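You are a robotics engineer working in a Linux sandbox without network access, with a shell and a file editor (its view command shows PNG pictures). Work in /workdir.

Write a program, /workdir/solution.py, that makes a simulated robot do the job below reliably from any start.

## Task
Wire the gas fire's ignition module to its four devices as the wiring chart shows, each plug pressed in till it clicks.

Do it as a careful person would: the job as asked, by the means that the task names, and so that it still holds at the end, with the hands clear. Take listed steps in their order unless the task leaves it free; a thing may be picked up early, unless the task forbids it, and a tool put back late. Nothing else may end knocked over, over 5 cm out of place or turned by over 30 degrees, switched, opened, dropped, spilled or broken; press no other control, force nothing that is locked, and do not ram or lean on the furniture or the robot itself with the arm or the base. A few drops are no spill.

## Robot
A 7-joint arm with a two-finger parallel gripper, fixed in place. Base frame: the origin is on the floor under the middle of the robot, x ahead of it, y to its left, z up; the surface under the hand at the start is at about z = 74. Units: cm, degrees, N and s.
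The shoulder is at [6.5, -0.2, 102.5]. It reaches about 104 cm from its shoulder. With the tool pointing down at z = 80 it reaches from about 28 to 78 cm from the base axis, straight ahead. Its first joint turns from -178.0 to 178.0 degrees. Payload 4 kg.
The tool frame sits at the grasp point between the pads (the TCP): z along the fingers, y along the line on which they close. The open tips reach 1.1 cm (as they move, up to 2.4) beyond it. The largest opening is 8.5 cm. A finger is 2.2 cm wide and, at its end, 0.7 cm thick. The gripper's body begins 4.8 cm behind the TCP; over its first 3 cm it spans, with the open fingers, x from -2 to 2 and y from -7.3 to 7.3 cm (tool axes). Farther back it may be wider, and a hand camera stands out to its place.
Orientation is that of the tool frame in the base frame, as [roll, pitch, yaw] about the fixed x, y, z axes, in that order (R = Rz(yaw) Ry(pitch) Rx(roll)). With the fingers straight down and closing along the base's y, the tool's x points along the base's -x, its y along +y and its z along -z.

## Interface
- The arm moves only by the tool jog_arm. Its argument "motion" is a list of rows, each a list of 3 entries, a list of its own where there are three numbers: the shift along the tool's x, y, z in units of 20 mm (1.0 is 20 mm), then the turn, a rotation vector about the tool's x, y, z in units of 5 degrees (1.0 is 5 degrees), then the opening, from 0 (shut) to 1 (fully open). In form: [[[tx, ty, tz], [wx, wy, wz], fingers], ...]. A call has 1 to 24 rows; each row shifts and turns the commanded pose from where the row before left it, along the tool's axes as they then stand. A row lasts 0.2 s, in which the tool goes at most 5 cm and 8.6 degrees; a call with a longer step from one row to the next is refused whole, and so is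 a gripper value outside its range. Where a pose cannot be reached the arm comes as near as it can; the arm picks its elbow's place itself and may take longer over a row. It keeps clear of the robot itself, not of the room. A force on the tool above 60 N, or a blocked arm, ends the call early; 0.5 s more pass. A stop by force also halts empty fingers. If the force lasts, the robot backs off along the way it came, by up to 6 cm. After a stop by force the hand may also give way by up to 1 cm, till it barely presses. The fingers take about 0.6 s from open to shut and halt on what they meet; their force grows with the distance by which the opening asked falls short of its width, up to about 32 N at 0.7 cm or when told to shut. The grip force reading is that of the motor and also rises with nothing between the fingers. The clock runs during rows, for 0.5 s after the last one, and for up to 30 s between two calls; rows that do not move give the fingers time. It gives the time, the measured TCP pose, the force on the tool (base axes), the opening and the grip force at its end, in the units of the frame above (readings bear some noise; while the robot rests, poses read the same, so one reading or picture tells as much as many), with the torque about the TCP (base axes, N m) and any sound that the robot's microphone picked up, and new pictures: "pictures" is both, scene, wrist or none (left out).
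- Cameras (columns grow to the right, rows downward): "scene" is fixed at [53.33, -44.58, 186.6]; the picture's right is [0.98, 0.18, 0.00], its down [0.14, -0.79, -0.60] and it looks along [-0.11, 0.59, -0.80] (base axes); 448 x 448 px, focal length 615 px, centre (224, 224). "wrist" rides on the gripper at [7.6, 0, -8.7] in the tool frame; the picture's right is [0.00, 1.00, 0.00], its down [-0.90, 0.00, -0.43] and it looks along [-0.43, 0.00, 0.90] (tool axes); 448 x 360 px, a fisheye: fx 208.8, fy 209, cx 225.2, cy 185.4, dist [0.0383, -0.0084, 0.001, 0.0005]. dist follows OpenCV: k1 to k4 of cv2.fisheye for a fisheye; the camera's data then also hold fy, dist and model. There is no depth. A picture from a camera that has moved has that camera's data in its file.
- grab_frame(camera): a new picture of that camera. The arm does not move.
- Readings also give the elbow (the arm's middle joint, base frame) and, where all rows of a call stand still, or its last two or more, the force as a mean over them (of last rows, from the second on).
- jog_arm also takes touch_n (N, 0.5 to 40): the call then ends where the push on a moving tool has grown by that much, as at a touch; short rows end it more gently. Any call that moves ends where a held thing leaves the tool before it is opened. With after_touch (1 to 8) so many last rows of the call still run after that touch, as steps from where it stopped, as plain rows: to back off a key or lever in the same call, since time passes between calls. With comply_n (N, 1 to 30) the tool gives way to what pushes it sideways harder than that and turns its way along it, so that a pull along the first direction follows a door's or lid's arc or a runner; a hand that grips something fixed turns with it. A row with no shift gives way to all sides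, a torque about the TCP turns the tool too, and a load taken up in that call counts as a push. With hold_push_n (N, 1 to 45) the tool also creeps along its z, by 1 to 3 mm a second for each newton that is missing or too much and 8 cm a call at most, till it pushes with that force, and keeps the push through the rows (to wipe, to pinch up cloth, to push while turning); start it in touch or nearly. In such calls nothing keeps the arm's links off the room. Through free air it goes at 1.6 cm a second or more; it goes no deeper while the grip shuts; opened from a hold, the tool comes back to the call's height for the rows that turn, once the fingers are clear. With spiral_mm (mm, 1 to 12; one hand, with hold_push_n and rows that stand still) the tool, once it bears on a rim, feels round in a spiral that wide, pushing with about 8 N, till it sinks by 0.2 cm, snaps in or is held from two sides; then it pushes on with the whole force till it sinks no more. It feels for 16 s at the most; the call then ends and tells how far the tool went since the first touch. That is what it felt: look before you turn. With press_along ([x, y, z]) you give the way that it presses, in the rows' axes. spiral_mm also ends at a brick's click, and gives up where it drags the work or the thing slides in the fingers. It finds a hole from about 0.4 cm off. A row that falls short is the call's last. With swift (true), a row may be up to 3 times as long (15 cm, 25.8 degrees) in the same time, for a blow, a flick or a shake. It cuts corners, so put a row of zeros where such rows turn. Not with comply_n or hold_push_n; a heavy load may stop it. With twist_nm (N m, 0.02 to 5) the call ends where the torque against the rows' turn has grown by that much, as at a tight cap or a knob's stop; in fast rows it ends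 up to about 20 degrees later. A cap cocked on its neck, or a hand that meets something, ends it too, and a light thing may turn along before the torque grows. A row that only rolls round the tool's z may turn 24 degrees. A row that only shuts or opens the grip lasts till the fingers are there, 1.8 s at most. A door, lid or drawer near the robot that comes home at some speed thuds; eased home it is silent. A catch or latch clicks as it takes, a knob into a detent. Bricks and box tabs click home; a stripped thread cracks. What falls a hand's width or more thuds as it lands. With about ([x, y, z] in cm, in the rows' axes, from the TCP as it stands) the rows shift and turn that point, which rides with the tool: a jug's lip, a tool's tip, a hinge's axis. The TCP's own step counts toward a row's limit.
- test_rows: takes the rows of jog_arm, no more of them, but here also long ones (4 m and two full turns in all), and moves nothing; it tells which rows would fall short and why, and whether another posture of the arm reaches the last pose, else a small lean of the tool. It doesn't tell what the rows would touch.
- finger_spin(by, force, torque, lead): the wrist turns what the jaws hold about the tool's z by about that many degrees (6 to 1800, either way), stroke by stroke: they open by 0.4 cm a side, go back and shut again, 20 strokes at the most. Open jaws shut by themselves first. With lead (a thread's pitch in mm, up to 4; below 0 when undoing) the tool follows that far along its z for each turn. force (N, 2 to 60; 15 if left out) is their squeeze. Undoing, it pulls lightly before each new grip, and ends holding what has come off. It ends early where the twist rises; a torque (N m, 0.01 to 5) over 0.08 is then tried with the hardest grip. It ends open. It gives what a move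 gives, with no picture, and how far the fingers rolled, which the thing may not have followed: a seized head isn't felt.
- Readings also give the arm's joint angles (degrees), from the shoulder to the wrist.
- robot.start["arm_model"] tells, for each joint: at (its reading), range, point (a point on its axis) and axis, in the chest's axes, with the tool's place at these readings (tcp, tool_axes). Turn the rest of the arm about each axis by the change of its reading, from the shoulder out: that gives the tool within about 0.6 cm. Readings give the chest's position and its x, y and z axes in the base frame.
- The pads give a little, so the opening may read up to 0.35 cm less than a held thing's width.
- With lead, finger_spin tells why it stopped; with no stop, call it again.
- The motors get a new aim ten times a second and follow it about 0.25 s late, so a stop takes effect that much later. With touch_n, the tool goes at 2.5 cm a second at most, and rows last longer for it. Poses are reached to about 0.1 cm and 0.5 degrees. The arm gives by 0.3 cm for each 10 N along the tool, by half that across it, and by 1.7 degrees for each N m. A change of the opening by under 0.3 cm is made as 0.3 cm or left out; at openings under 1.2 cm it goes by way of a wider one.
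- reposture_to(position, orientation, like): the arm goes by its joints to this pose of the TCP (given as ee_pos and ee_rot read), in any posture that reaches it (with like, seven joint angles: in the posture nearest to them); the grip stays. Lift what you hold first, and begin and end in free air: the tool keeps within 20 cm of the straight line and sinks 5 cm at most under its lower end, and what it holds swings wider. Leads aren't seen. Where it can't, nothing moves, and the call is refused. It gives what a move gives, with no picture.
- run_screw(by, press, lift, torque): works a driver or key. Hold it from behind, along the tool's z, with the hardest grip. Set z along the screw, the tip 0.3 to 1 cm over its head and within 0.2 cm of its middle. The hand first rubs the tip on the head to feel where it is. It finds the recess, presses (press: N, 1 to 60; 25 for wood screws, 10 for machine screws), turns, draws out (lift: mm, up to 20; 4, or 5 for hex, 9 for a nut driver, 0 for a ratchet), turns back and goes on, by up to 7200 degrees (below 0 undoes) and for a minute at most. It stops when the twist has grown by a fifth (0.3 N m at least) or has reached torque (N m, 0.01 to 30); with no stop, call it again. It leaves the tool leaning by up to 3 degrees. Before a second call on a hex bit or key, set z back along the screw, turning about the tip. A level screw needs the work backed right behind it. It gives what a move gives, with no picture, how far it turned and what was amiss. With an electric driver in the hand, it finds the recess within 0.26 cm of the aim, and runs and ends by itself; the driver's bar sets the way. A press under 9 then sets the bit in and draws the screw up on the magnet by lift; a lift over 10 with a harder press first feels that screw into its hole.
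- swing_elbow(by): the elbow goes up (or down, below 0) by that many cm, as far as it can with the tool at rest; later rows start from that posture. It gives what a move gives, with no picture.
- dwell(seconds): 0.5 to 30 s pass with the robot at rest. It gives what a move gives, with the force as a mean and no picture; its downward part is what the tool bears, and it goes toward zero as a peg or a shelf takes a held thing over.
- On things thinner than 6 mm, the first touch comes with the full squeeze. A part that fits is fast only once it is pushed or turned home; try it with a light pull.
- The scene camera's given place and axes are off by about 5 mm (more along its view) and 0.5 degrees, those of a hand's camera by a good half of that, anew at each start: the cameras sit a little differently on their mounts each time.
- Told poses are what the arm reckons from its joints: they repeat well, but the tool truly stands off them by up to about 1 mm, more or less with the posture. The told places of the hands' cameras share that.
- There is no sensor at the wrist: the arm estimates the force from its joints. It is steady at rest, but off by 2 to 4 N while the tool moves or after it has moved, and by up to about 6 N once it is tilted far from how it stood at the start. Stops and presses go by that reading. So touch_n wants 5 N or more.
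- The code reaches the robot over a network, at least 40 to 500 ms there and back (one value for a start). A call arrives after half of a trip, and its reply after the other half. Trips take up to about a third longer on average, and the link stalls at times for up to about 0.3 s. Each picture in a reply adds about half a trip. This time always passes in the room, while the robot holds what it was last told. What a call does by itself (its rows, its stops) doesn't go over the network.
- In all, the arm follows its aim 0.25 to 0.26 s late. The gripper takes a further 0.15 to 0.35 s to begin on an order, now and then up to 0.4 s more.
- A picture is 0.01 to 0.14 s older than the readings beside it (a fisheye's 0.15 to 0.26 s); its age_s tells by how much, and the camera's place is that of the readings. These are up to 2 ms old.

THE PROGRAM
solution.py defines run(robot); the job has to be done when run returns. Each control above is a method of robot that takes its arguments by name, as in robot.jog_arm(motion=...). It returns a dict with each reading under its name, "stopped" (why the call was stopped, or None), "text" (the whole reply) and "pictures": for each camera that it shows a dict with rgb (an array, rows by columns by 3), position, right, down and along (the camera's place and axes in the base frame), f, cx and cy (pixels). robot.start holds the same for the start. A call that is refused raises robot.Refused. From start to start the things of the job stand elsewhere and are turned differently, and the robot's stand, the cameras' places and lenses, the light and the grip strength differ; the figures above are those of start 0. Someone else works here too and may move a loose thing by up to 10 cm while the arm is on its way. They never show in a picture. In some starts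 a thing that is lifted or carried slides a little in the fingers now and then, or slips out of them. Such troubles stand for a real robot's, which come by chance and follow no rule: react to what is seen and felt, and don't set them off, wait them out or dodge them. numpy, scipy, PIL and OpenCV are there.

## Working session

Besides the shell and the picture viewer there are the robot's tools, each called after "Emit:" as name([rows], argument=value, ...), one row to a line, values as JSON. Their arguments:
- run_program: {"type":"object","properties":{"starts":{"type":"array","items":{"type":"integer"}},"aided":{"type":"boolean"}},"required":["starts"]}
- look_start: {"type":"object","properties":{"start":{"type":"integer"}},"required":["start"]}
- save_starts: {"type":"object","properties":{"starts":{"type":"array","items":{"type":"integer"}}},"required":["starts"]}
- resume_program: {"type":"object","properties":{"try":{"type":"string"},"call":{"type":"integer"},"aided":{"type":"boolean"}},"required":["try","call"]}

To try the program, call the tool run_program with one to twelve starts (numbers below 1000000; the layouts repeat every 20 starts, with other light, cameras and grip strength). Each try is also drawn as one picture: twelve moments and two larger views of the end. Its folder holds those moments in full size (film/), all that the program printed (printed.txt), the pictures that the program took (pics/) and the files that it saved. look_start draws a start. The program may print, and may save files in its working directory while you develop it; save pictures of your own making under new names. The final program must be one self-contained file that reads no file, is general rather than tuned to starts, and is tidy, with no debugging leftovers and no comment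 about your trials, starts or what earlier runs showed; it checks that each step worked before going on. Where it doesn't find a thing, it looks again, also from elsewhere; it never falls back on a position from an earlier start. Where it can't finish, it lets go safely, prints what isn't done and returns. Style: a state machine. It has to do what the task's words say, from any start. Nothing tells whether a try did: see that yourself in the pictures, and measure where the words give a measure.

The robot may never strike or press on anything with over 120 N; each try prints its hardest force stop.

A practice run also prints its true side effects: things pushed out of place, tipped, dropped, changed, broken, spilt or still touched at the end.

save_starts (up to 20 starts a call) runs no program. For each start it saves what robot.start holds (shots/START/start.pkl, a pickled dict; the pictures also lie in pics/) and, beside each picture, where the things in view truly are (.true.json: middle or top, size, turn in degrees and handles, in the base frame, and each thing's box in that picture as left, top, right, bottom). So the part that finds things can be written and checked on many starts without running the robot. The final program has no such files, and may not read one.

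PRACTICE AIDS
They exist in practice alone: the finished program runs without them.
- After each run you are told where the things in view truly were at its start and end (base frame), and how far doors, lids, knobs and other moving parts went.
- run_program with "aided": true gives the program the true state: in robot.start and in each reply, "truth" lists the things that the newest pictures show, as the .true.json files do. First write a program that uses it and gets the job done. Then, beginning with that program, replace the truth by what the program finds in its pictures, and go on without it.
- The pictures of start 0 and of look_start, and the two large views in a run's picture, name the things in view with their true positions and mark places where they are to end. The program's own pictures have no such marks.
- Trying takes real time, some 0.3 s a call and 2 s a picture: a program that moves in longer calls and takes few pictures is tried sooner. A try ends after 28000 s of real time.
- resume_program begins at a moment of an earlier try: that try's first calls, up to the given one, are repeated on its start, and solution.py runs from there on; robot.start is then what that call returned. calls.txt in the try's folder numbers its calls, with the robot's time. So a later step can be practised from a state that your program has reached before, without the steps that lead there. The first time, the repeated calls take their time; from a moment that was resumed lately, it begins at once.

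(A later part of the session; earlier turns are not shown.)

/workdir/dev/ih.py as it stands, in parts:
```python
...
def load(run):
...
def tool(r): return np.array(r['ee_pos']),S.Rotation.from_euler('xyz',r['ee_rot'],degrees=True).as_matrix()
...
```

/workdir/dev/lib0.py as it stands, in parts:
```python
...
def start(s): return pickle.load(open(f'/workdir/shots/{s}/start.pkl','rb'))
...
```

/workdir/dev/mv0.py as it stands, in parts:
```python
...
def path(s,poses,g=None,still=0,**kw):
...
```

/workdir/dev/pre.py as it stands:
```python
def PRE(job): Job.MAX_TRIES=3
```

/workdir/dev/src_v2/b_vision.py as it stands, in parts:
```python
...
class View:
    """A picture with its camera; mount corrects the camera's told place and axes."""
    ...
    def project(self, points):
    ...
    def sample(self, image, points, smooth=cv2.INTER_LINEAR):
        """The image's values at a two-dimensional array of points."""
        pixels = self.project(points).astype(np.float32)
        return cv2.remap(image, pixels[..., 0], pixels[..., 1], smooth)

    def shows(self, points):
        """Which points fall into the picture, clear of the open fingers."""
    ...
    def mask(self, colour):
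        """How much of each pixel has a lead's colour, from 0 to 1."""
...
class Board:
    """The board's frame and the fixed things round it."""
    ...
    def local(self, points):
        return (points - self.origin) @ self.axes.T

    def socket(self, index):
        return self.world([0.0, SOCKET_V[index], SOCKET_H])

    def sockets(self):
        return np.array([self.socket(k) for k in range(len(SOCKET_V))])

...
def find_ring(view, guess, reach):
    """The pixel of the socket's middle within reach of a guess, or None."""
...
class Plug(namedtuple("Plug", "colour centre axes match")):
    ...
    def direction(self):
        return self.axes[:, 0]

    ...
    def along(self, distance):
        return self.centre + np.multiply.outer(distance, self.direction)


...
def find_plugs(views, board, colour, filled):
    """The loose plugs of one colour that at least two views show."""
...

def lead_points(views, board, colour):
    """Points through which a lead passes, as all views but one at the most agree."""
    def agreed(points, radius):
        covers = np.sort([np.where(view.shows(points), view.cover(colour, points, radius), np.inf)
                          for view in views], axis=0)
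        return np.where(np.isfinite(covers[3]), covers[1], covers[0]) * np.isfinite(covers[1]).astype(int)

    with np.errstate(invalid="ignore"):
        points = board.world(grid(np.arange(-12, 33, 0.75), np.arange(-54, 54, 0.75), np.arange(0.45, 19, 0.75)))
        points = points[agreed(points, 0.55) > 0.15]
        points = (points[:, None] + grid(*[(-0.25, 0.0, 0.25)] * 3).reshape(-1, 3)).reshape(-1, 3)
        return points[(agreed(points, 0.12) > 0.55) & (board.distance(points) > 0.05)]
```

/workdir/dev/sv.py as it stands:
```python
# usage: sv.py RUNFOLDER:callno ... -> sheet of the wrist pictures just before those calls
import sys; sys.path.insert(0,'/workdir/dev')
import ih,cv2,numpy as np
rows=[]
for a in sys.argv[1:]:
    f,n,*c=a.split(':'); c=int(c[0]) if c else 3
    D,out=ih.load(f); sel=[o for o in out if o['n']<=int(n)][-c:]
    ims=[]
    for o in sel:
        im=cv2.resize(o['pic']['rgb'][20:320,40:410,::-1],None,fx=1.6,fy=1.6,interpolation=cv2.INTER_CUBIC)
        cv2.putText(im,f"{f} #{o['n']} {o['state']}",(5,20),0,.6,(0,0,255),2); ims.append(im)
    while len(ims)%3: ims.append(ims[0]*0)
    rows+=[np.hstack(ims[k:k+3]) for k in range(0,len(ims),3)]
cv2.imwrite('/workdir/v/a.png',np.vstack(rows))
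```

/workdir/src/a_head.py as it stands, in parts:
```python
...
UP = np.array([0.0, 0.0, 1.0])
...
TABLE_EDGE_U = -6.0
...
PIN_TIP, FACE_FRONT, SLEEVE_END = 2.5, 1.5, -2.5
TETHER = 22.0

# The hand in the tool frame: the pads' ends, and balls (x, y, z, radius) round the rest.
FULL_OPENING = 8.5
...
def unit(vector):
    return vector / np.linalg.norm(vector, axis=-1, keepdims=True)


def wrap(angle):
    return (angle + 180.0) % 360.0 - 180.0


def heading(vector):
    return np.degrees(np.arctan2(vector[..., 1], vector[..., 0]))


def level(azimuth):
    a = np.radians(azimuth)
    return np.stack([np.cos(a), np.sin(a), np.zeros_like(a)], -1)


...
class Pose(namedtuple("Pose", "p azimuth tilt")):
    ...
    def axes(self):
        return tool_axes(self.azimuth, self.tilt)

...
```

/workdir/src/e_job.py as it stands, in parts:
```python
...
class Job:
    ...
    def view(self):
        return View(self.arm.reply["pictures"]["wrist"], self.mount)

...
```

View /workdir/v/a.png

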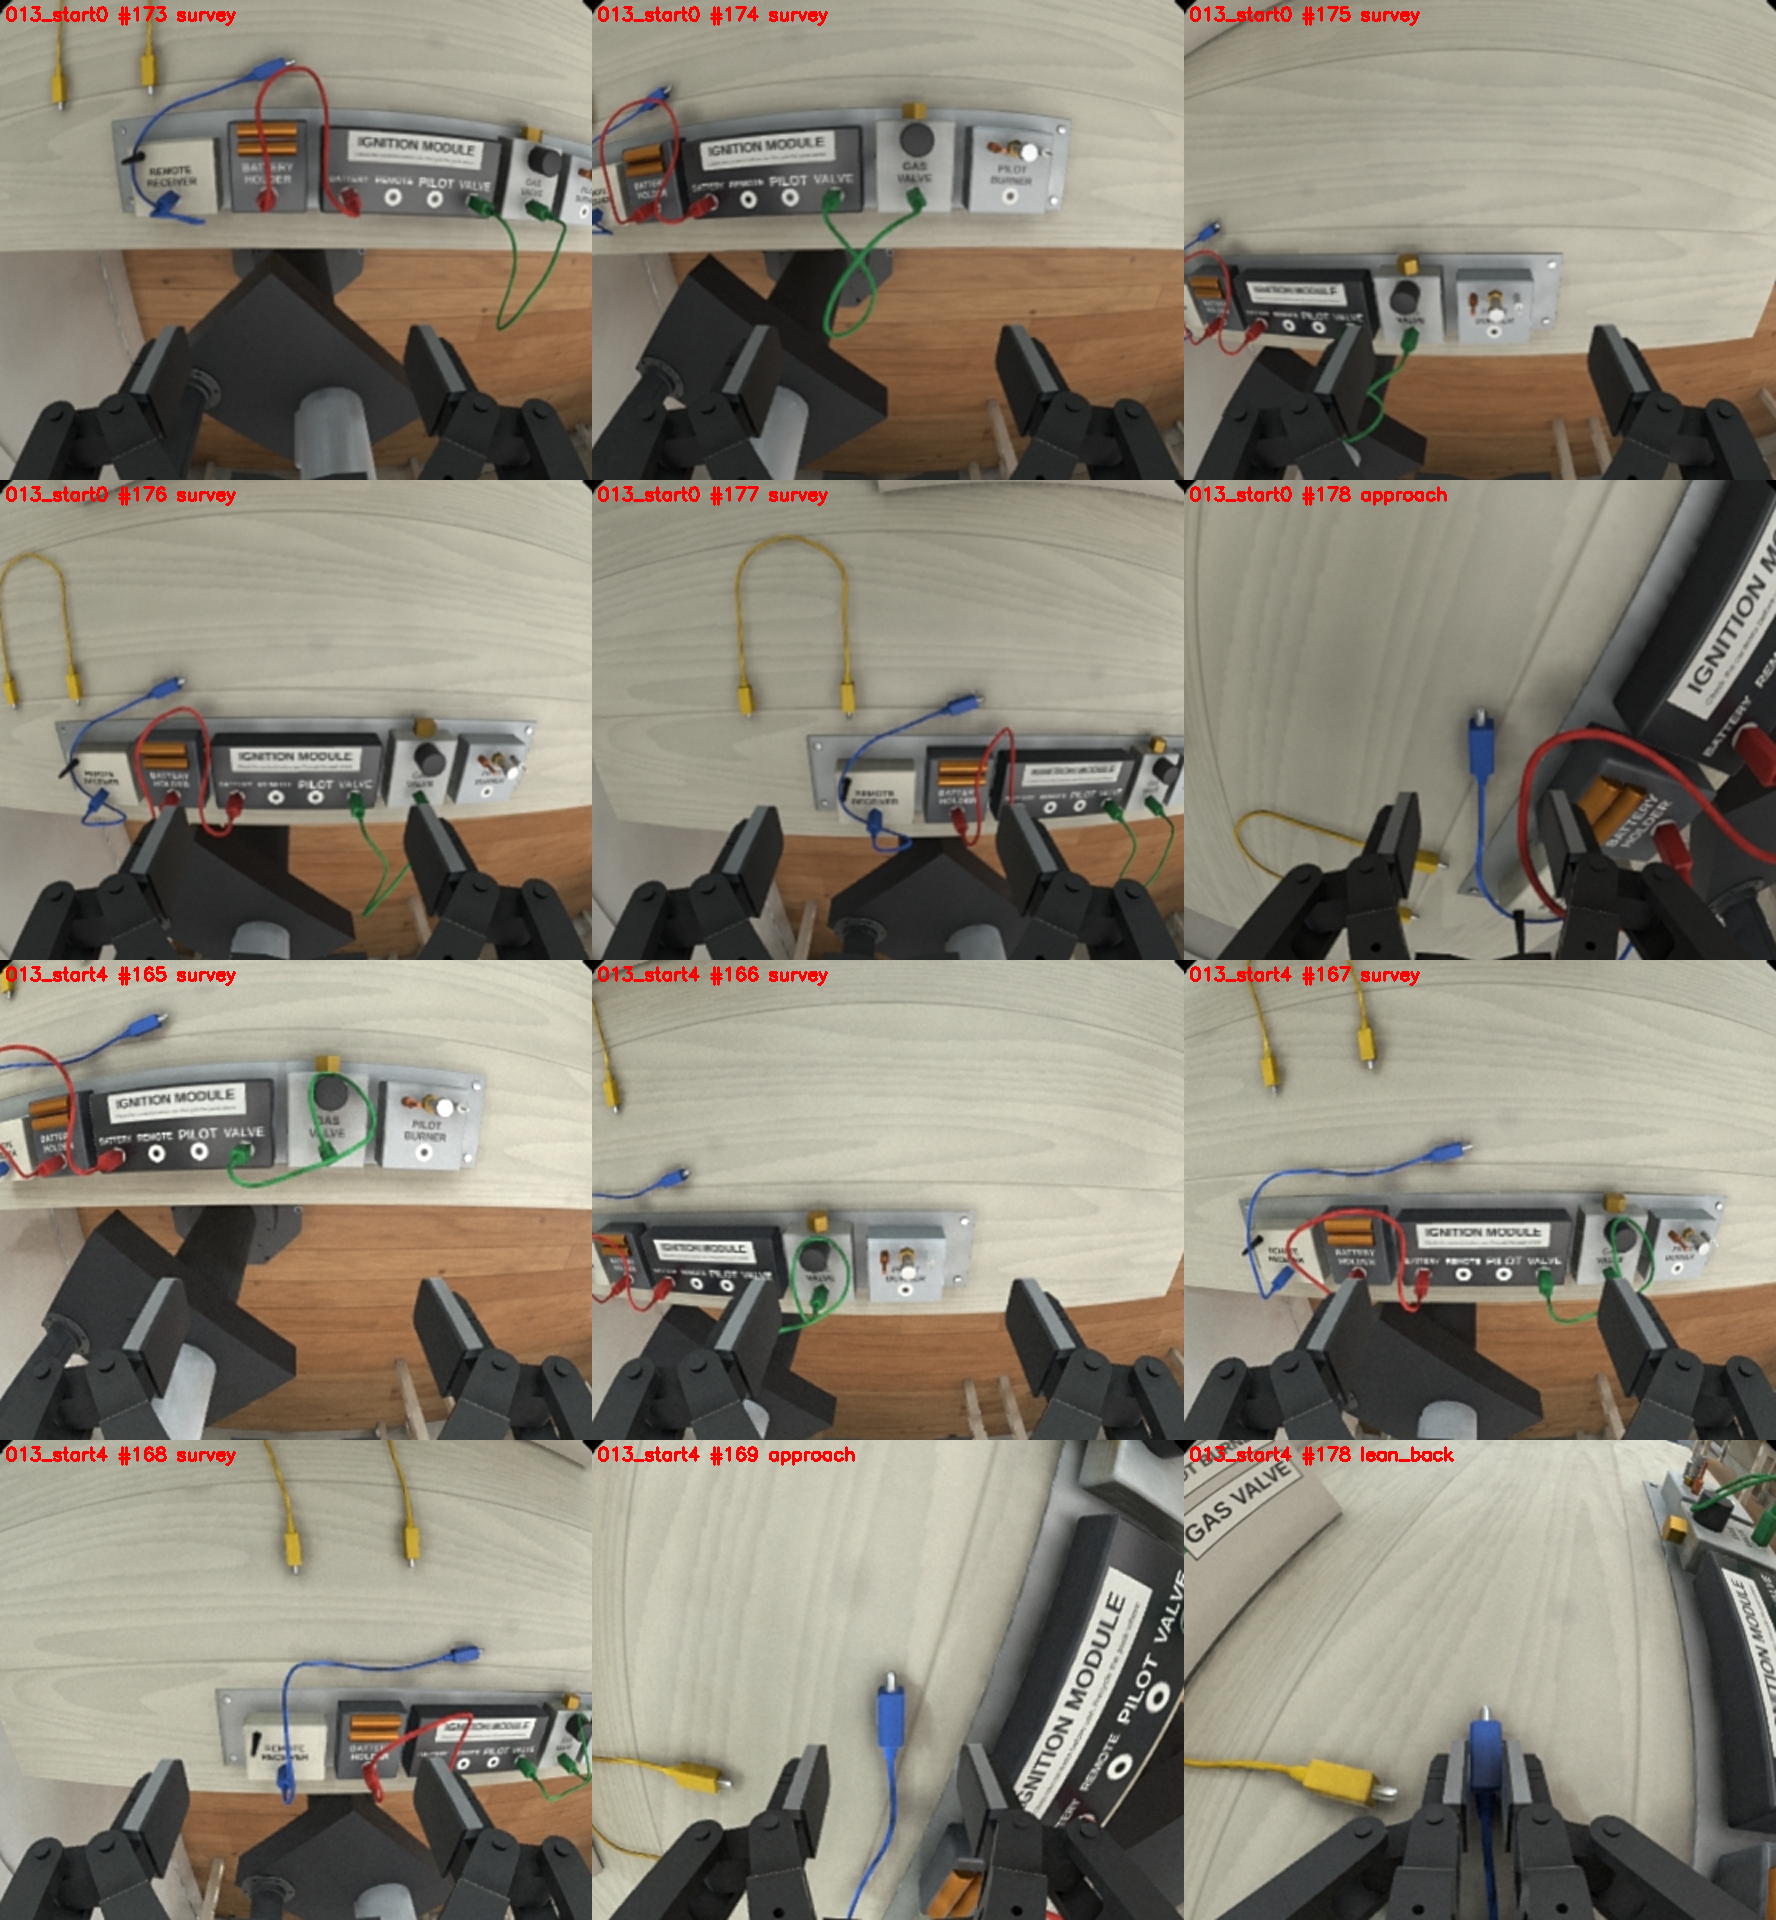

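```bash
cd /workdir && python3 dev/sv.py 013_start8:8:6 013_start14:8:6; cat > /tmp/t.py <<'E'
import sys; sys.path.insert(0,'/workdir/dev')
import ih,numpy as np; S=ih.S
D,out=ih.load('013_start4'); b=S.Board(*D['board'])
for n,name,st,kw,r,p in D['log']:
    if 178<=n<=186 and 'ee_pos' in r:
        P,A=ih.tool(r); print(n,st,b.local(P),S.wrap(S.heading(A[:,1])+90-b.azimuth),r['ee_rot'],b.axes@r['contact_force'],r['torque'],len(kw.get('motion',[])),r['stopped'])
for f in('013_start8','013_start14'):
    D,out=ih.load(f); b=S.Board(*D['board']); print(D['board'])
    for o in out:
        v=S.View(o['pic']); print(o['n'],b.local(np.array(o['r']['ee_pos'])),[int(S.find_ring(v,s,1.2) is not None) for s in b.sockets()],[int(S.find_ring(v,s,2.0) is not None) for s in b.sockets()])
E
python3 /tmp/t.py; python3 - <<'E'
import pickle
B=pickle.load(open('/workdir/dev/boards.pkl','rb'))
print(B if not isinstance(B,dict) else {k:v for k,v in B.items()})
E
```

```text
178 lean_back [16.96 10.03  2.46] -75.161710927816 [-180.0, -56.8, -30.1] [-1.13 -0.71  1.6 ] [0.0, 0.09, 0.2] 3 None
180 carry [ 1.36  4.23 12.48] -14.577421489012409 [-178.7, 33.4, 31.2] [ -4.2   35.78 -30.7 ] [-0.47, -0.43, -0.32] 19 None
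181 carry [ 1.6   5.35 12.7 ] -17.059677694905446 [-174.5, 34.2, 31.1] [ -3.6    9.55 -13.  ] [0.09, -0.16, -0.17] 2 stopped in row 2: the arm was blocked; the commanded pose is now the measured one
182 bring_back [17.38  9.25  6.98] -75.36171092781599 [180.0, -57.0, -30.3] [-1.13 -0.28 -0.3 ] [-0.19, -0.2, 0.09] 20 None
183 bring_back [16.84 10.05  6.42] -75.261710927816 [-180.0, -56.8, -30.2] [-3.11  0.43 -1.1 ] [-0.18, -0.34, 0.34] 1 None
184 set_down [17.01 10.02  3.94] -74.845291689534 [179.9, -56.7, -29.7] [-0.35 -0.49  1.2 ] [0.05, 0.18, 0.21] 5 None
185 set_down [17.04 10.    3.4 ] -74.761710927816 [180.0, -56.6, -29.7] [-0.92  2.05 -0.1 ] [-0.22, -0.15, 0.18] 3 stopped in row 3: the force on the tool changed by as much as was asked; the commanded pose now lies on the row's line, as far along as the tool got
186 recover [17.04 10.02  3.41] -74.761710927816 [180.0, -56.7, -29.7] [-1.06  1.34  0.3 ] [-0.15, -0.1, 0.2] 3 None
(np.float64(49.05), np.float64(17.199999999999996), np.float64(74.0), np.float64(45.545657593415726))
2 [ 2.13 10.02 14.96] [0, 0, 0, 0, 0, 0, 0, 0] [0, 0, 0, 1, 1, 1, 0, 0]
3 [ 2.09 -2.06 14.99] [0, 0, 0, 0, 0, 0, 0, 0] [0, 0, 0, 0, 1, 0, 0, 0]
4 [ -0.04 -14.01  14.03] [0, 0, 0, 0, 0, 0, 0, 0] [0, 0, 0, 1, 1, 1, 0, 1]
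5 [ 2.98 12.07 13.94] [0, 0, 0, 0, 0, 0, 0, 0] [1, 0, 0, 1, 1, 1, 0, 0]
6 [ 1.98  1.96 14.92] [0, 0, 0, 0, 0, 0, 0, 0] [0, 0, 0, 1, 1, 1, 0, 0]
7 [  2.01 -12.01  14.94] [0, 0, 0, 0, 0, 0, 0, 0] [0, 0, 0, 1, 1, 1, 0, 0]
(np.float64(46.949999999999996), np.float64(19.974999999999994), np.float64(74.0), np.float64(44.604862957492514))
2 [ 1.95  9.87 14.94] [0, 0, 0, 0, 0, 0, 0, 0] [0, 1, 1, 1, 1, 1, 0, 0]
3 [ 2.08 -2.03 14.98] [0, 0, 0, 0, 0, 0, 0, 0] [0, 1, 1, 1, 1, 1, 0, 0]
4 [ -0.09 -13.95  14.  ] [0, 0, 0, 0, 0, 0, 0, 1] [0, 0, 1, 1, 1, 1, 1, 1]
5 [ 3.04 11.97 14.03] [0, 0, 0, 0, 0, 0, 0, 0] [1, 1, 0, 0, 0, 0, 0, 0]
6 [ 1.93  2.02 15.04] [0, 0, 0, 0, 0, 0, 0, 0] [0, 0, 1, 1, 1, 1, 1, 0]
7 [  1.98 -12.05  14.99] [0, 0, 0, 0, 0, 0, 0, 0] [0, 0, 0, 1, 1, 1, 1, 1]
{0: (32.8, 18.450000000000003, np.float64(44.600000000000506)), 1: (39.55, 18.14999999999999, np.float64(44.600000000000506)), 2: (31.449999999999996, -10.050000000000004, np.float64(-0.8999999999996788)), 3: (31.15, -24.15, np.float64(-0.8999999999996788)), 4: (32.8, 18.450000000000003, np.float64(43.9000000000005)), 5: (31.75, -9.75, np.float64(-0.8999999999996788)), 6: (30.85, -16.050000000000004, np.float64(-0.8999999999996788)), 7: (31.75, -19.800000000000004, np.float64(-0.8999999999996788)), 8: (48.85, 17.099999999999994, np.float64(45.30000000000051)), 9: (33.25, 25.950000000000003, np.float64(43.9000000000005)), 10: (31.449999999999996, -5.850000000000001, np.float64(-0.8999999999996788)), 11: (33.25, 23.700000000000003, np.float64(45.30000000000051)), 12: (32.199999999999996, -10.050000000000004, np.float64(-0.199999999999676)), 13: (38.199999999999996, 12.599999999999994, np.float64(45.30000000000051)), 14: (47.05, 19.950000000000003, np.float64(44.600000000000506)), 15: (31.15, -15.300000000000004, np.float64(-0.8999999999996788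)), 16: (45.85, 22.349999999999994, np.float64(45.30000000000051)), 17: (32.199999999999996, -4.350000000000001, np.float64(-0.8999999999996788)), 18: (35.949999999999996, 22.64999999999999, np.float64(44.600000000000506)), 19: (36.55, 22.64999999999999, np.float64(43.9000000000005))}
```

View /workdir/v/a.png

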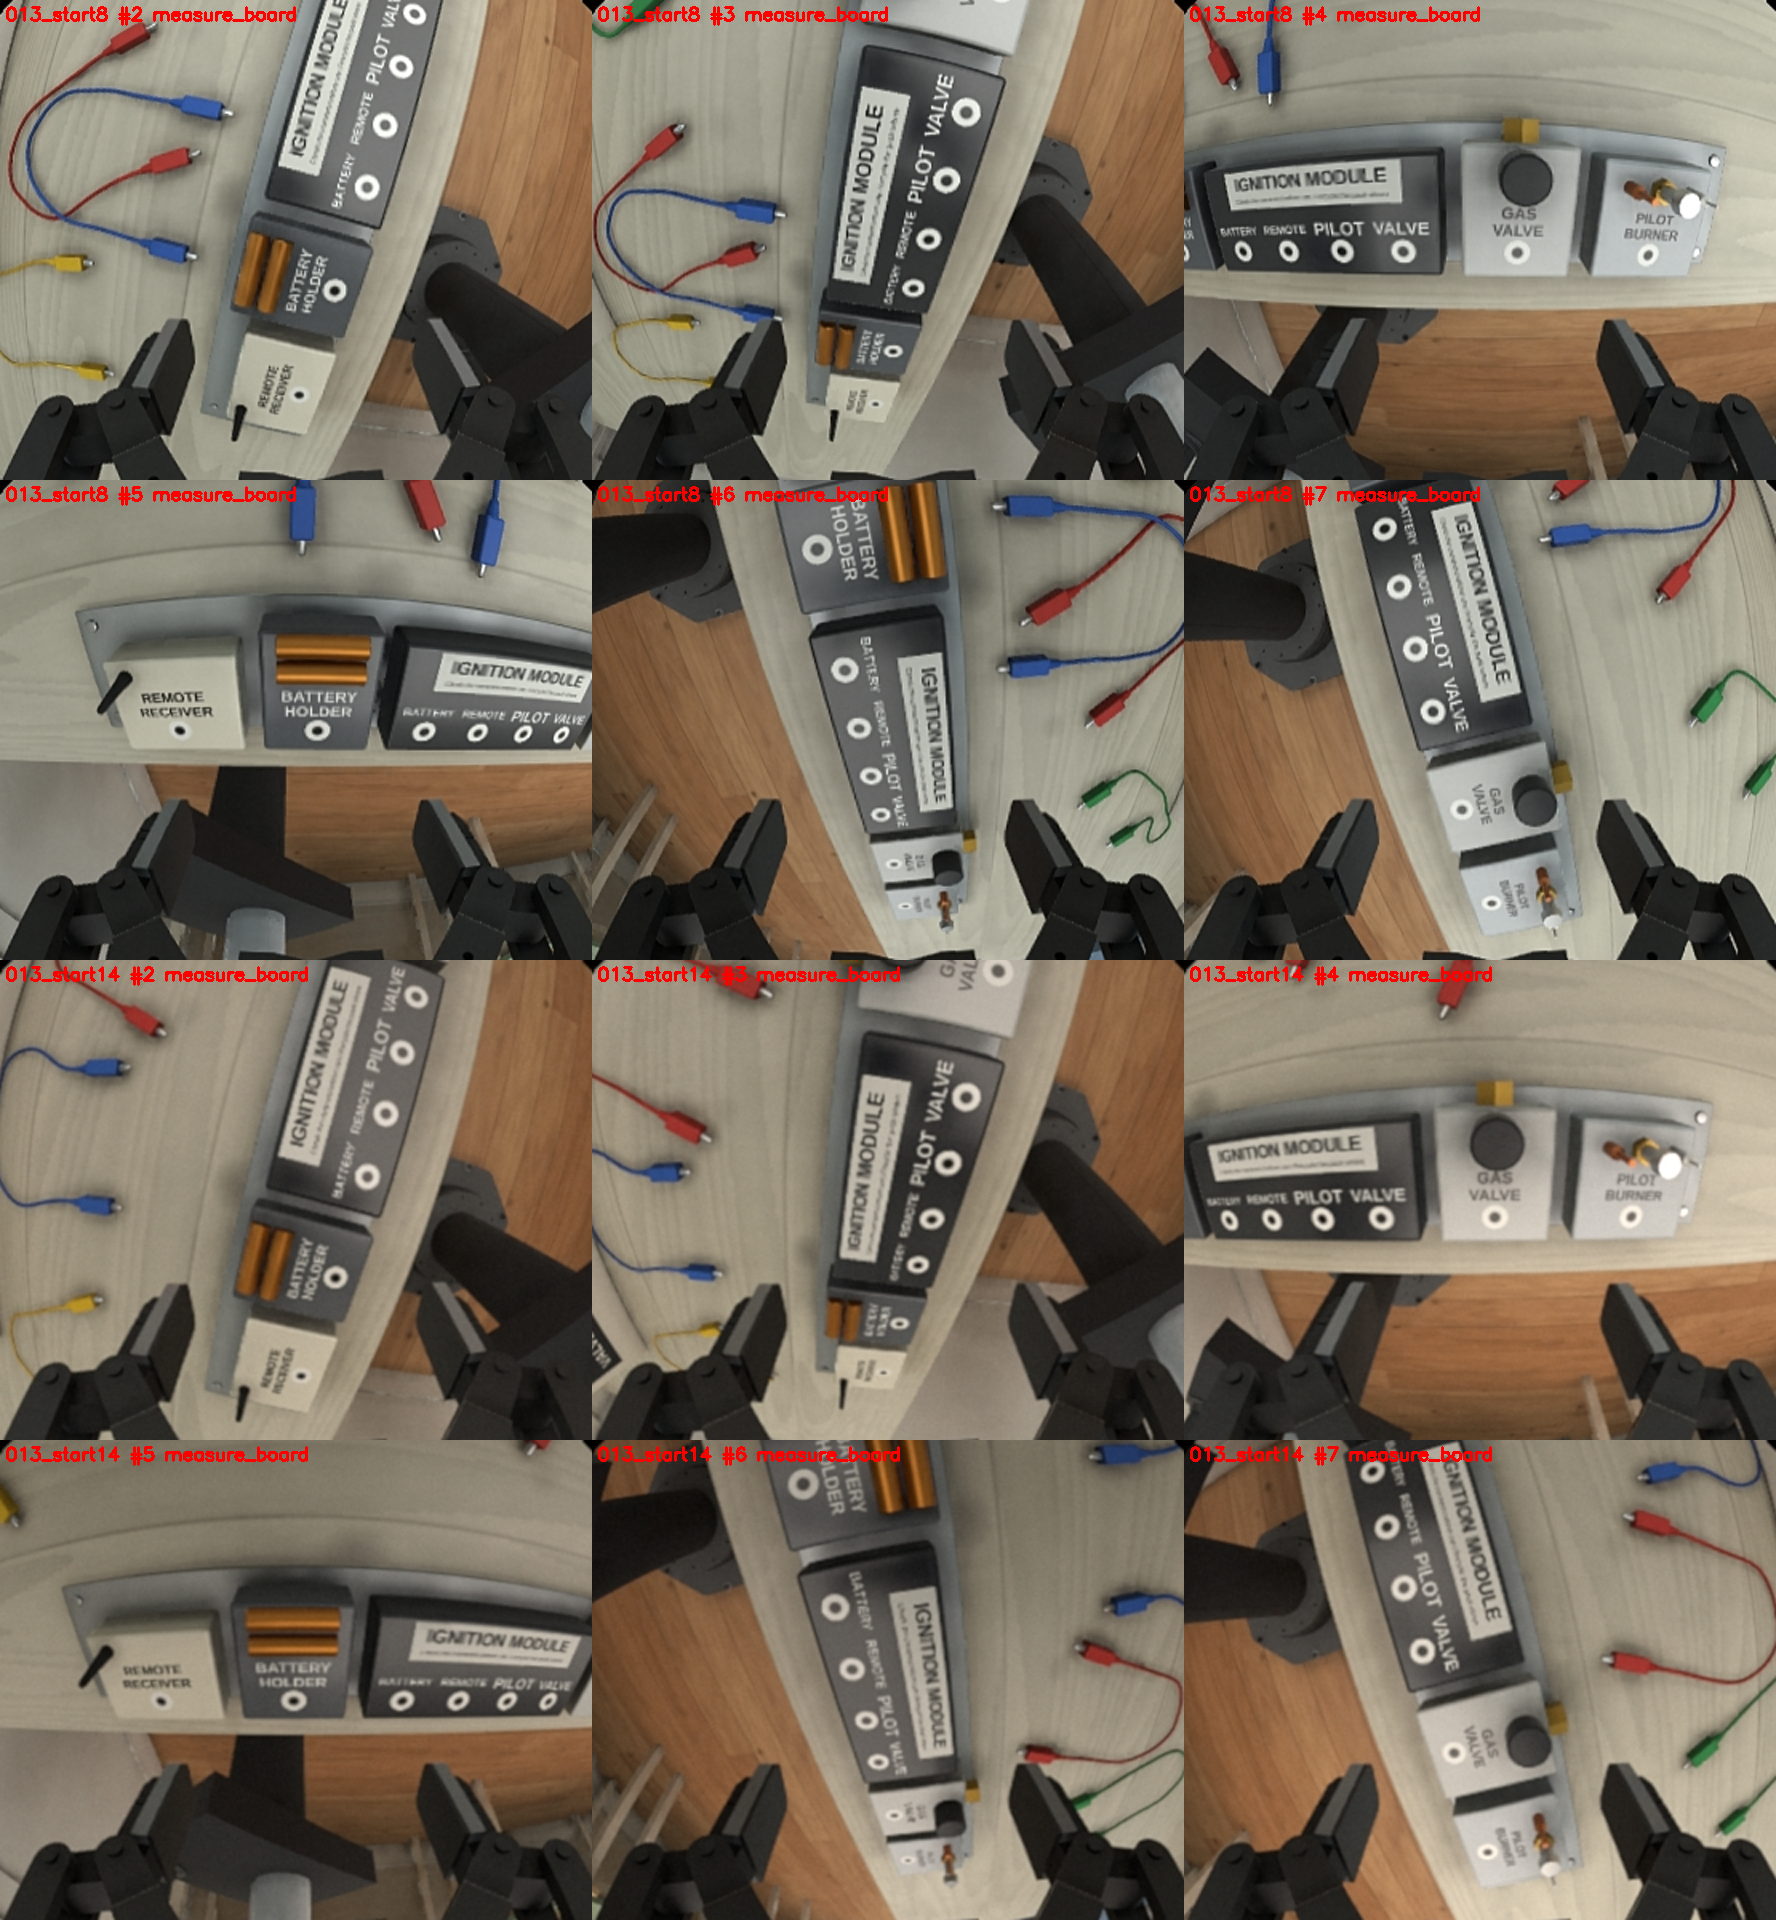

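```bash
cd /workdir && python3 - <<'E'
p='src/b_vision.py'; s=open(p).read()
a=s.index("def lead_points(")
s=s[:a]+'''def trace_lead(views, board, colour, start, direction, end=None):
    """Follows a lead from a plug's sleeve, a centimetre at a step, keeping the likeliest courses.

    end is the sleeve of its other plug, if that is known."""
    images = [cv2.GaussianBlur(view.mask(colour), (0, 0), 0.8) for view in views]
    bends = np.array([(0.0, 0.0)] + [(bend, side) for bend, count in ((7, 6), (15, 10), (25, 12))
                                     for side in np.arange(count) * 360.0 / count])
    courses, directions, scores = start[None, None], direction[None], np.zeros(1)
    best, best_score = courses[0], -np.inf
    for count in range(1, LEAD_LENGTH + 4):
        first = unit(np.cross(directions, [0.36, 0.48, 0.8]) + 1e-6)
        frames = np.stack([first, np.cross(directions, first), directions], 1)
        turned = (level(bends[:, 1]) * np.sin(np.radians(bends[:, :1])) + UP * np.cos(np.radians(bends[:, :1]))) @ frames
        points = courses[:, -1:] + turned
        shown = np.array([view.shows(points) for view in views])
        seen = np.array([np.minimum(view.sample(image, points) / 0.6, 1) for view, image in zip(views, images)])
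        gain = ((seen - 0.45) * shown).sum(0) / np.maximum(shown.sum(0), 2.5) - 0.25 * (bends[:, 0] / 25) ** 2
        gain -= 2.0 * np.maximum(board.origin[2] + 0.05 - points[..., 2], 0) * (board.local(points)[..., 0] > TABLE_EDGE_U)
        if end is not None:
            gain -= 0.3 * np.maximum(np.linalg.norm(points - end, axis=-1) - (LEAD_LENGTH + 3 - count), 0)
        total = (scores[:, None] + gain).ravel()
        order = np.argsort(-total)
        cells = np.rint(np.concatenate([points / 0.3, turned / 0.35], -1)).reshape(-1, 6)[order]
        keep = order[np.sort(np.unique(cells, axis=0, return_index=True)[1])[:250]]
        courses = np.concatenate([courses[keep // len(bends)], points.reshape(-1, 1, 3)[keep]], 1)
        directions, scores = turned.reshape(-1, 3)[keep], total[keep]
        final = scores if end is None else scores - 2.0 * np.linalg.norm(courses[:, -1] - end, axis=-1)
        if final.max() > best_score:
            best, best_score = courses[final.argmax()], final.max()
    return best, best_score
'''
open(p,'w').write(s)
p='src/a_head.py'; s=open(p).read()
s=s.replace("TETHER = 22.0\n","TETHER = 22.0\nLEAD_LENGTH = 38\n")
open(p,'w').write(s)
E
./build.sh 0 dev/pre.py
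cat > dev/tr.py <<'E'
import sys,time; sys.path.insert(0,'/workdir/dev')
import ih,cv2,numpy as np; S=ih.S
def surveys(f):
    D,out=ih.load(f); b=S.Board(*D['board']); G=[]; last=-9
    for o in out:
        if o['state']!='survey': continue
        if o['n']-last>2 or len(G[-1])>=NV: G.append([])
        G[-1].append(o); last=o['n']
    return D,b,[g for g in G if len(g)==NV]
NV=5
COL=dict(red=(0,0,255),blue=(255,0,0),yellow=(0,200,200),green=(0,160,0))
def truthplugs(g,b):
    T={}
    for o in g:
        for t in o['r'].get('truth',[]):
            if 'plug' in t['name']: T[(t['name'].split()[0],tuple(np.round(t['centre'],0)))]=t
    return list(T.values())
def plot(curves,b,title=''):
    K=7; im=np.full((K*52+K*24,K*76,3),255,np.uint8)
    P=lambda q:(int((38-q[1])*K),int((34-q[0])*K)); Q=lambda q:(int((38-q[1])*K),int(K*75-q[2]*K))
    for lo,hi in S.BOARD_PARTS: cv2.rectangle(im,P(lo),P(hi),(150,150,150)); cv2.rectangle(im,Q(lo),Q(hi),(150,150,150))
    for h in(10,20): cv2.line(im,Q([0,38,h]),Q([0,-38,h]),(220,220,220))
    for u in(-10,10,20): cv2.line(im,P([u,38]),P([u,-38]),(220,220,220))
    for c,w in curves:
        q=b.local(w)
        for F in(P,Q):
            for a,e in zip(q,q[1:]): cv2.line(im,F(a),F(e),COL[c],2)
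    cv2.putText(im,title,(5,15),0,.5,(0,0,0)); return im
if __name__=='__main__':
    rows=[]
    for a in sys.argv[1:]:
        f,k=a.split(':'); D,b,G=surveys(f); g=G[int(k)]; views=[S.View(o['pic'],D['mount']) for o in g]
        T=truthplugs(g,b); wanted={s:c for c,row in zip(S.COLOURS,S.CHART_ROWS) for s in row}
        filled={s:c for s,c in wanted.items() if any(np.linalg.norm(t['centre']-b.socket(s)-1.5*S.UP)<.5 for t in T)}
        curves=[]
        for c in S.COLOURS:
            ends=[(b.socket(s)+4.0*S.UP,S.UP) for s in filled if filled[s]==c]
            if len(ends)<2: ends+=[(p.along(-2.5),-p.direction) for p in S.find_plugs(views,b,c,filled)]
            t0=time.time(); w,sc=S.trace_lead(views,b,c,*ends[0],ends[1][0] if len(ends)>1 else None)
            print(a,c,len(w)-1,'score %.1f'%sc,'miss %.1f'%np.linalg.norm(w[-1]-ends[-1][0]),'t %.2f'%(time.time()-t0),'max h %.1f u %.1f..%.1f'%(b.local(w)[:,2].max(),b.local(w)[:,0].min(),b.local(w)[:,0].max())); curves.append((c,w))
        im=plot(curves,b,a); ims=[im]
        for v in (views[0],views[1]) if len(sys.argv)<5 else ():
            x=cv2.resize(v.rgb[...,::-1],None,fx=532/360,fy=532/360)
            for c,w in curves:
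                for p in (v.project(w)+.5)*532/360: cv2.circle(x,(int(p[0]),int(p[1])),2,(255,0,255),-1)
            ims.append(x)
        rows.append(np.hstack(ims))
    if len(sys.argv)>=5:
        while len(rows)%3: rows.append(rows[0]*0)
        rows=[np.hstack(rows[k:k+3]) for k in range(0,len(rows),3)]
    cv2.imwrite('/workdir/v/a.png',np.vstack(rows))
E
python3 dev/tr.py 013_start0:5 013_start4:5 013_start1:8
```

```text
013_start0:5 red 5 score -10.1 miss 6.0 t 0.61 max h 10.9 u -0.0..1.7
013_start0:5 blue 5 score -26.3 miss 13.2 t 0.44 max h 9.5 u -0.2..1.1
013_start0:5 yellow 34 score 5.4 miss 0.4 t 0.46 max h 0.6 u 14.4..28.3
013_start0:5 green 4 score -13.4 miss 6.5 t 0.45 max h 10.7 u 0.0..1.4
013_start4:5 red 41 score 3.3 miss 0.5 t 0.60 max h 23.8 u -0.0..8.7
013_start4:5 blue 33 score 8.3 miss 0.1 t 0.45 max h 10.2 u -0.0..11.5
013_start4:5 yellow 41 score -3.8 miss 1.3 t 0.46 max h 1.7 u 24.3..43.4
013_start4:5 green 41 score 0.8 miss 0.6 t 0.44 max h 25.4 u -0.8..5.8
013_start1:8 red 5 score -8.4 miss 4.9 t 0.64 max h 10.4 u -0.1..1.2
013_start1:8 blue 33 score 8.9 miss 0.6 t 0.47 max h 9.9 u -0.3..7.3
013_start1:8 yellow 41 score 6.0 miss 0.1 t 0.45 max h 22.1 u -0.0..4.2
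013_start1:8 green 11 score -2.1 miss 2.2 t 0.47 max h 10.9 u -2.0..0.1
```

View /workdir/v/a.png

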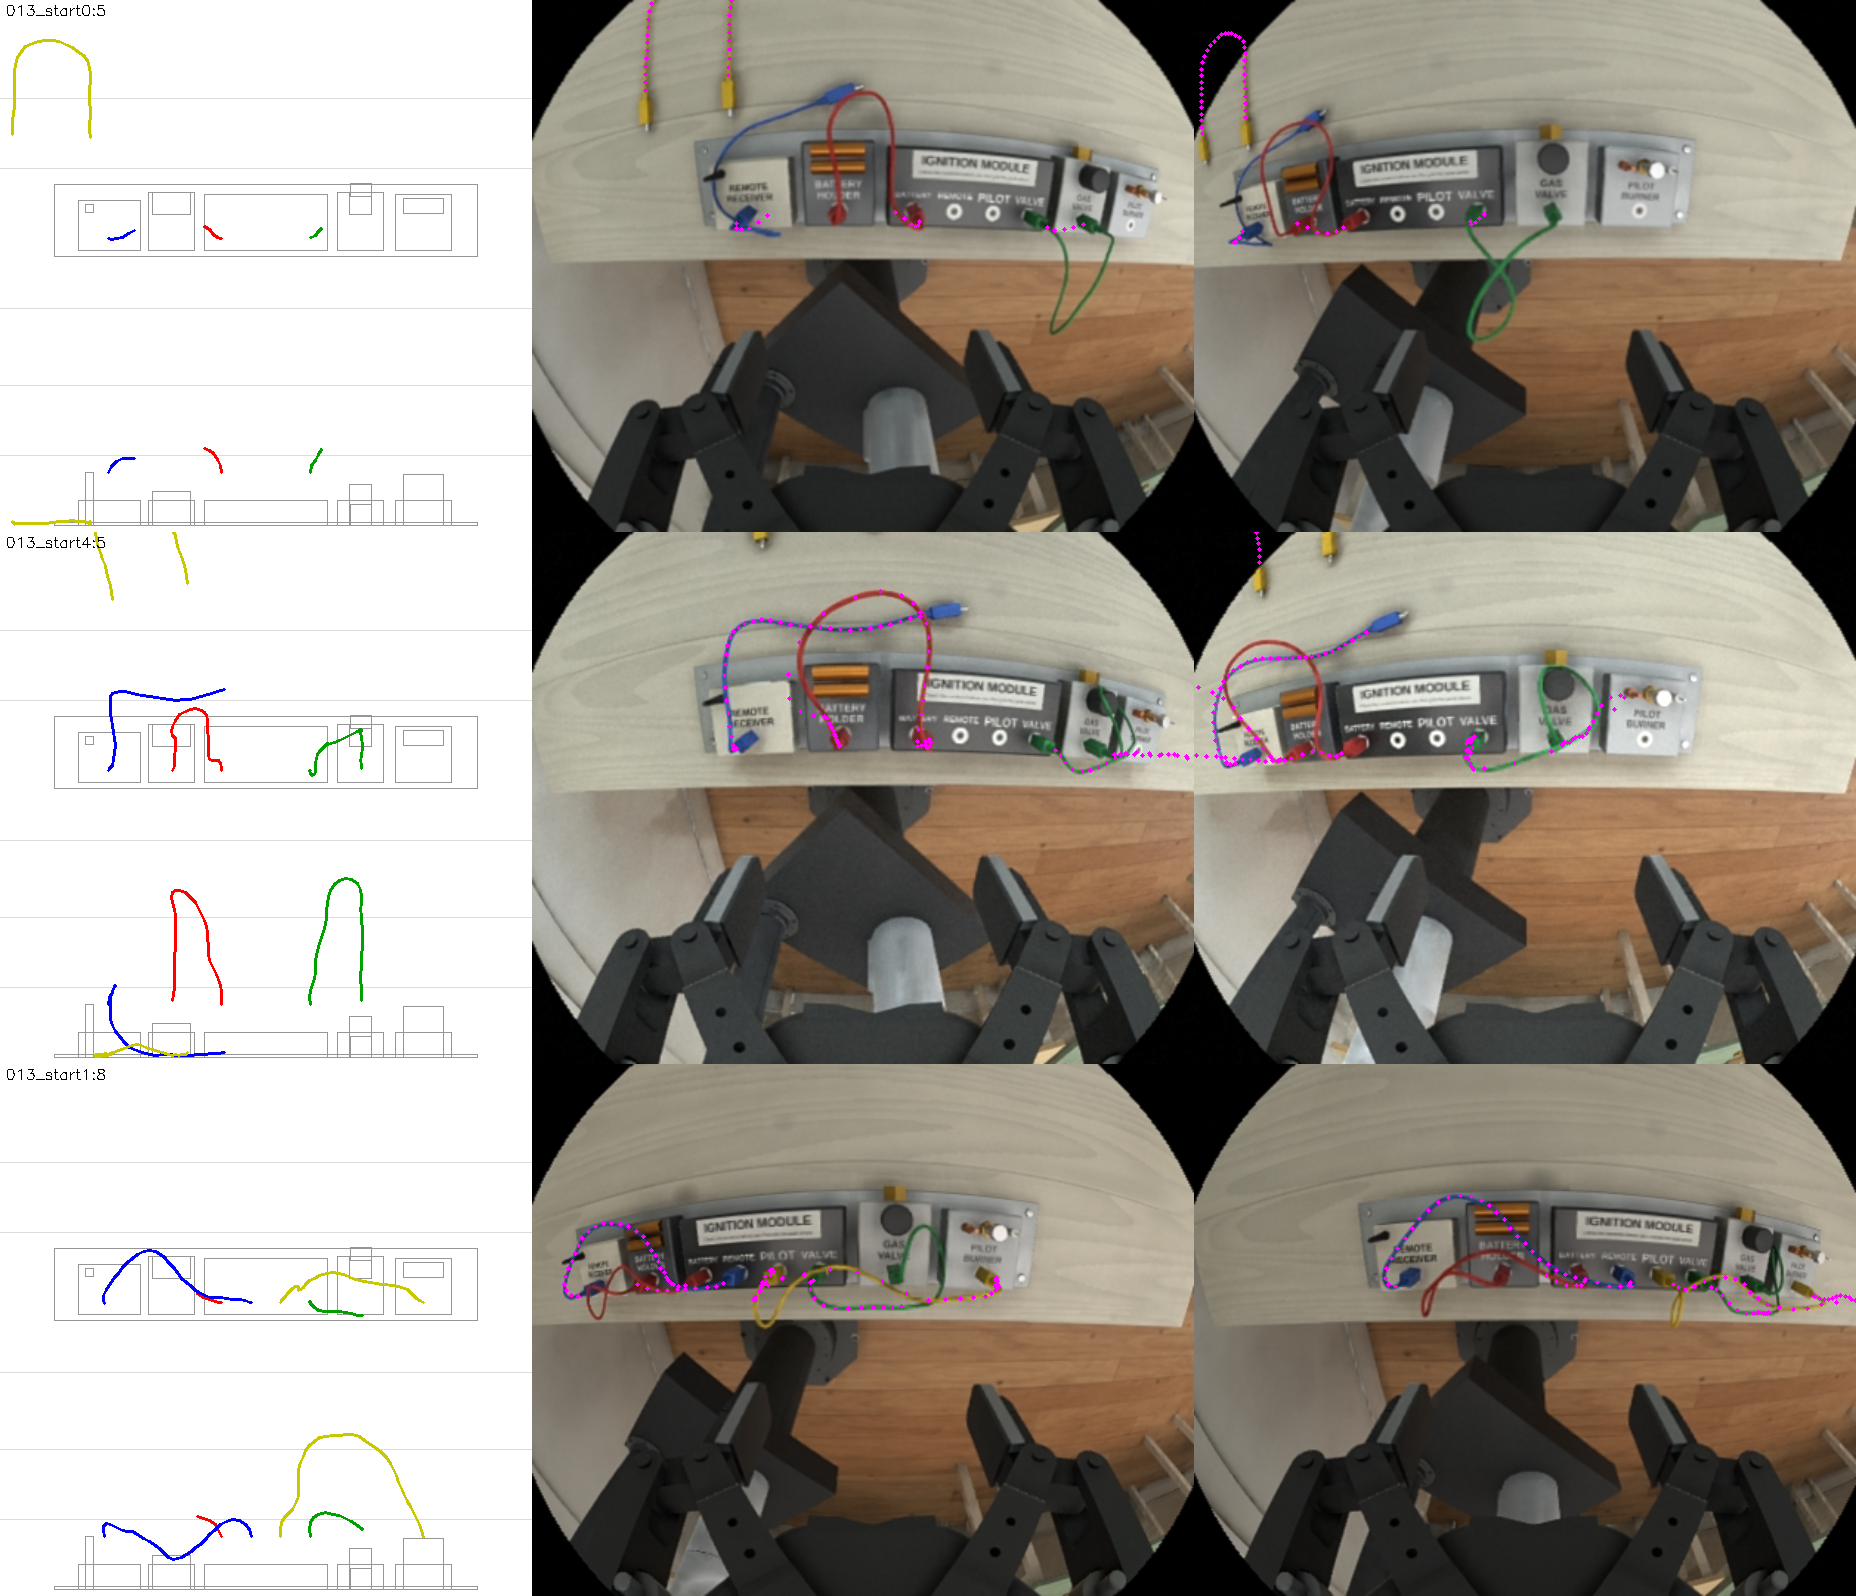

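```bash
cd /workdir && python3 - <<'E'
p='src/b_vision.py'; s=open(p).read()
a=s.index("def trace_lead(")
s=s[:a]+'''def trace_lead(views, board, colour, start, direction, end=None):
    """Follows a lead from a plug's sleeve, a centimetre at a step, keeping the likeliest courses.

    end is the sleeve of its other plug, if that is known. Returns the course and how well it is seen."""
    images = [np.minimum(cv2.GaussianBlur(cv2.dilate(view.mask(colour), np.ones((2, 2))), (0, 0), 1.0) / 0.5, 1)
              for view in views]
    bends = np.array([(0.0, 0.0)] + [(bend, side) for bend, count in ((8, 6), (17, 10), (30, 12))
                                     for side in np.arange(count) * 360.0 / count])
    fan = level(bends[:, 1]) * np.sin(np.radians(bends[:, :1])) + UP * np.cos(np.radians(bends[:, :1]))
    courses, directions, scores = start[None, None], direction[None], np.zeros(1)
    for left in range(LEAD_LENGTH - 1, -1, -1):
        first = unit(np.cross(directions, [0.36, 0.48, 0.8]) + 1e-6)
        turned = fan @ np.stack([first, np.cross(directions, first), directions], 1)
        points = courses[:, -1:] + turned
        seen = np.sort([view.sample(image, points) * view.shows(points) for view, image in zip(views, images)], axis=0)
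        missed = sum(view.shows(points) for view in views) - seen.sum(0)
        gain = (seen[-2] + 0.5 * seen[:-2].sum(0)) / 1.5 - 0.2 * missed - 0.3 * (bends[:, 0] / 30) ** 2
        local = board.local(points)
        gain -= 2.0 * np.maximum(0.05 - local[..., 2], 0) * (local[..., 0] > TABLE_EDGE_U)
        if end is not None:
            gain -= np.maximum(np.linalg.norm(points - end, axis=-1) - left - 1.0, 0)
        total = (scores[:, None] + gain).ravel()
        order = np.argsort(-total)
        cells = np.rint(np.concatenate([points / 0.35, turned / 0.45], -1)).reshape(-1, 6)[order]
        keep = order[np.sort(np.unique(cells @ 311.0 ** np.arange(6), return_index=True)[1])[:500]]
        courses = np.concatenate([courses[keep // len(bends)], points.reshape(-1, 1, 3)[keep]], 1)
        directions, scores = turned.reshape(-1, 3)[keep], total[keep]
    return courses[0], scores[0] / LEAD_LENGTH
'''
open(p,'w').write(s)
E
sed -i 's/LEAD_LENGTH = 38/LEAD_LENGTH = 33/' src/a_head.py; sed -i "s/score %.1f/score %.2f/" dev/tr.py
./build.sh 0 dev/pre.py
python3 dev/tr.py 013_start0:5 013_start4:5 013_start1:8; python3 - <<'E'
import pickle
D=pickle.load(open('/workdir/runs/013_start4/log.pkl','rb'))
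print([t for t in D['log'][-1][4]['truth'] if 'lead' in t['name']])
E
```

```text
013_start0:5 red 33 score 0.73 miss 1.1 t 0.61 max h 13.8 u -0.4..10.1
013_start0:5 blue 33 score 0.89 miss 1.0 t 0.45 max h 9.8 u -2.1..10.1
013_start0:5 yellow 33 score 0.62 miss 0.3 t 0.45 max h 0.5 u 14.8..28.1
013_start0:5 green 33 score 0.08 miss 1.1 t 0.44 max h 9.9 u -7.8..0.0
013_start4:5 red 33 score 1.11 miss 0.6 t 0.60 max h 13.0 u -0.5..10.9
013_start4:5 blue 33 score 1.06 miss 0.7 t 0.45 max h 9.8 u -0.0..11.8
013_start4:5 yellow 33 score 0.35 miss 1.1 t 0.43 max h 0.8 u 24.3..38.2
013_start4:5 green 33 score 0.88 miss 0.9 t 0.42 max h 11.1 u -0.7..6.5
013_start1:8 red 33 score 0.74 miss 0.7 t 0.59 max h 10.6 u -2.9..2.5
013_start1:8 blue 33 score 1.04 miss 1.0 t 0.44 max h 9.5 u -0.5..7.3
013_start1:8 yellow 33 score 0.81 miss 0.3 t 0.44 max h 10.3 u -3.9..0.7
013_start1:8 green 33 score 0.47 miss 2.3 t 0.44 max h 12.0 u -4.8..0.0
[{'name': 'red lead', 'centre': [28.8, 22.7, 83.7], 'corners': [[31.6, 21.4, 82.9], [26.5, 27.4, 84.6], [23.4, 28.0, 81.5], [28.3, 17.0, 82.1]], 'top_z': 85.9}, {'name': 'blue lead', 'centre': [24.7, 26.5, 81.0], 'corners': [[31.5, 20.2, 81.8], [19.3, 34.1, 83.8], [16.8, 34.5, 81.3], [27.4, 19.0, 81.8]], 'top_z': 83.9}, {'name': 'yellow lead', 'centre': [42.7, 11.5, 83.0], 'corners': [[48.6, 2.7, 81.3], [48.7, 10.2, 84.2], [34.3, 17.3, 83.1], [34.3, 17.2, 83.5]], 'top_z': 85.0}, {'name': 'green lead', 'centre': [43.2, 11.3, 81.7], 'corners': [[47.3, 9.2, 80.0], [46.9, 13.7, 78.2], [37.0, 14.3, 83.1], [37.2, 12.2, 83.6]], 'top_z': 83.7}]
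```

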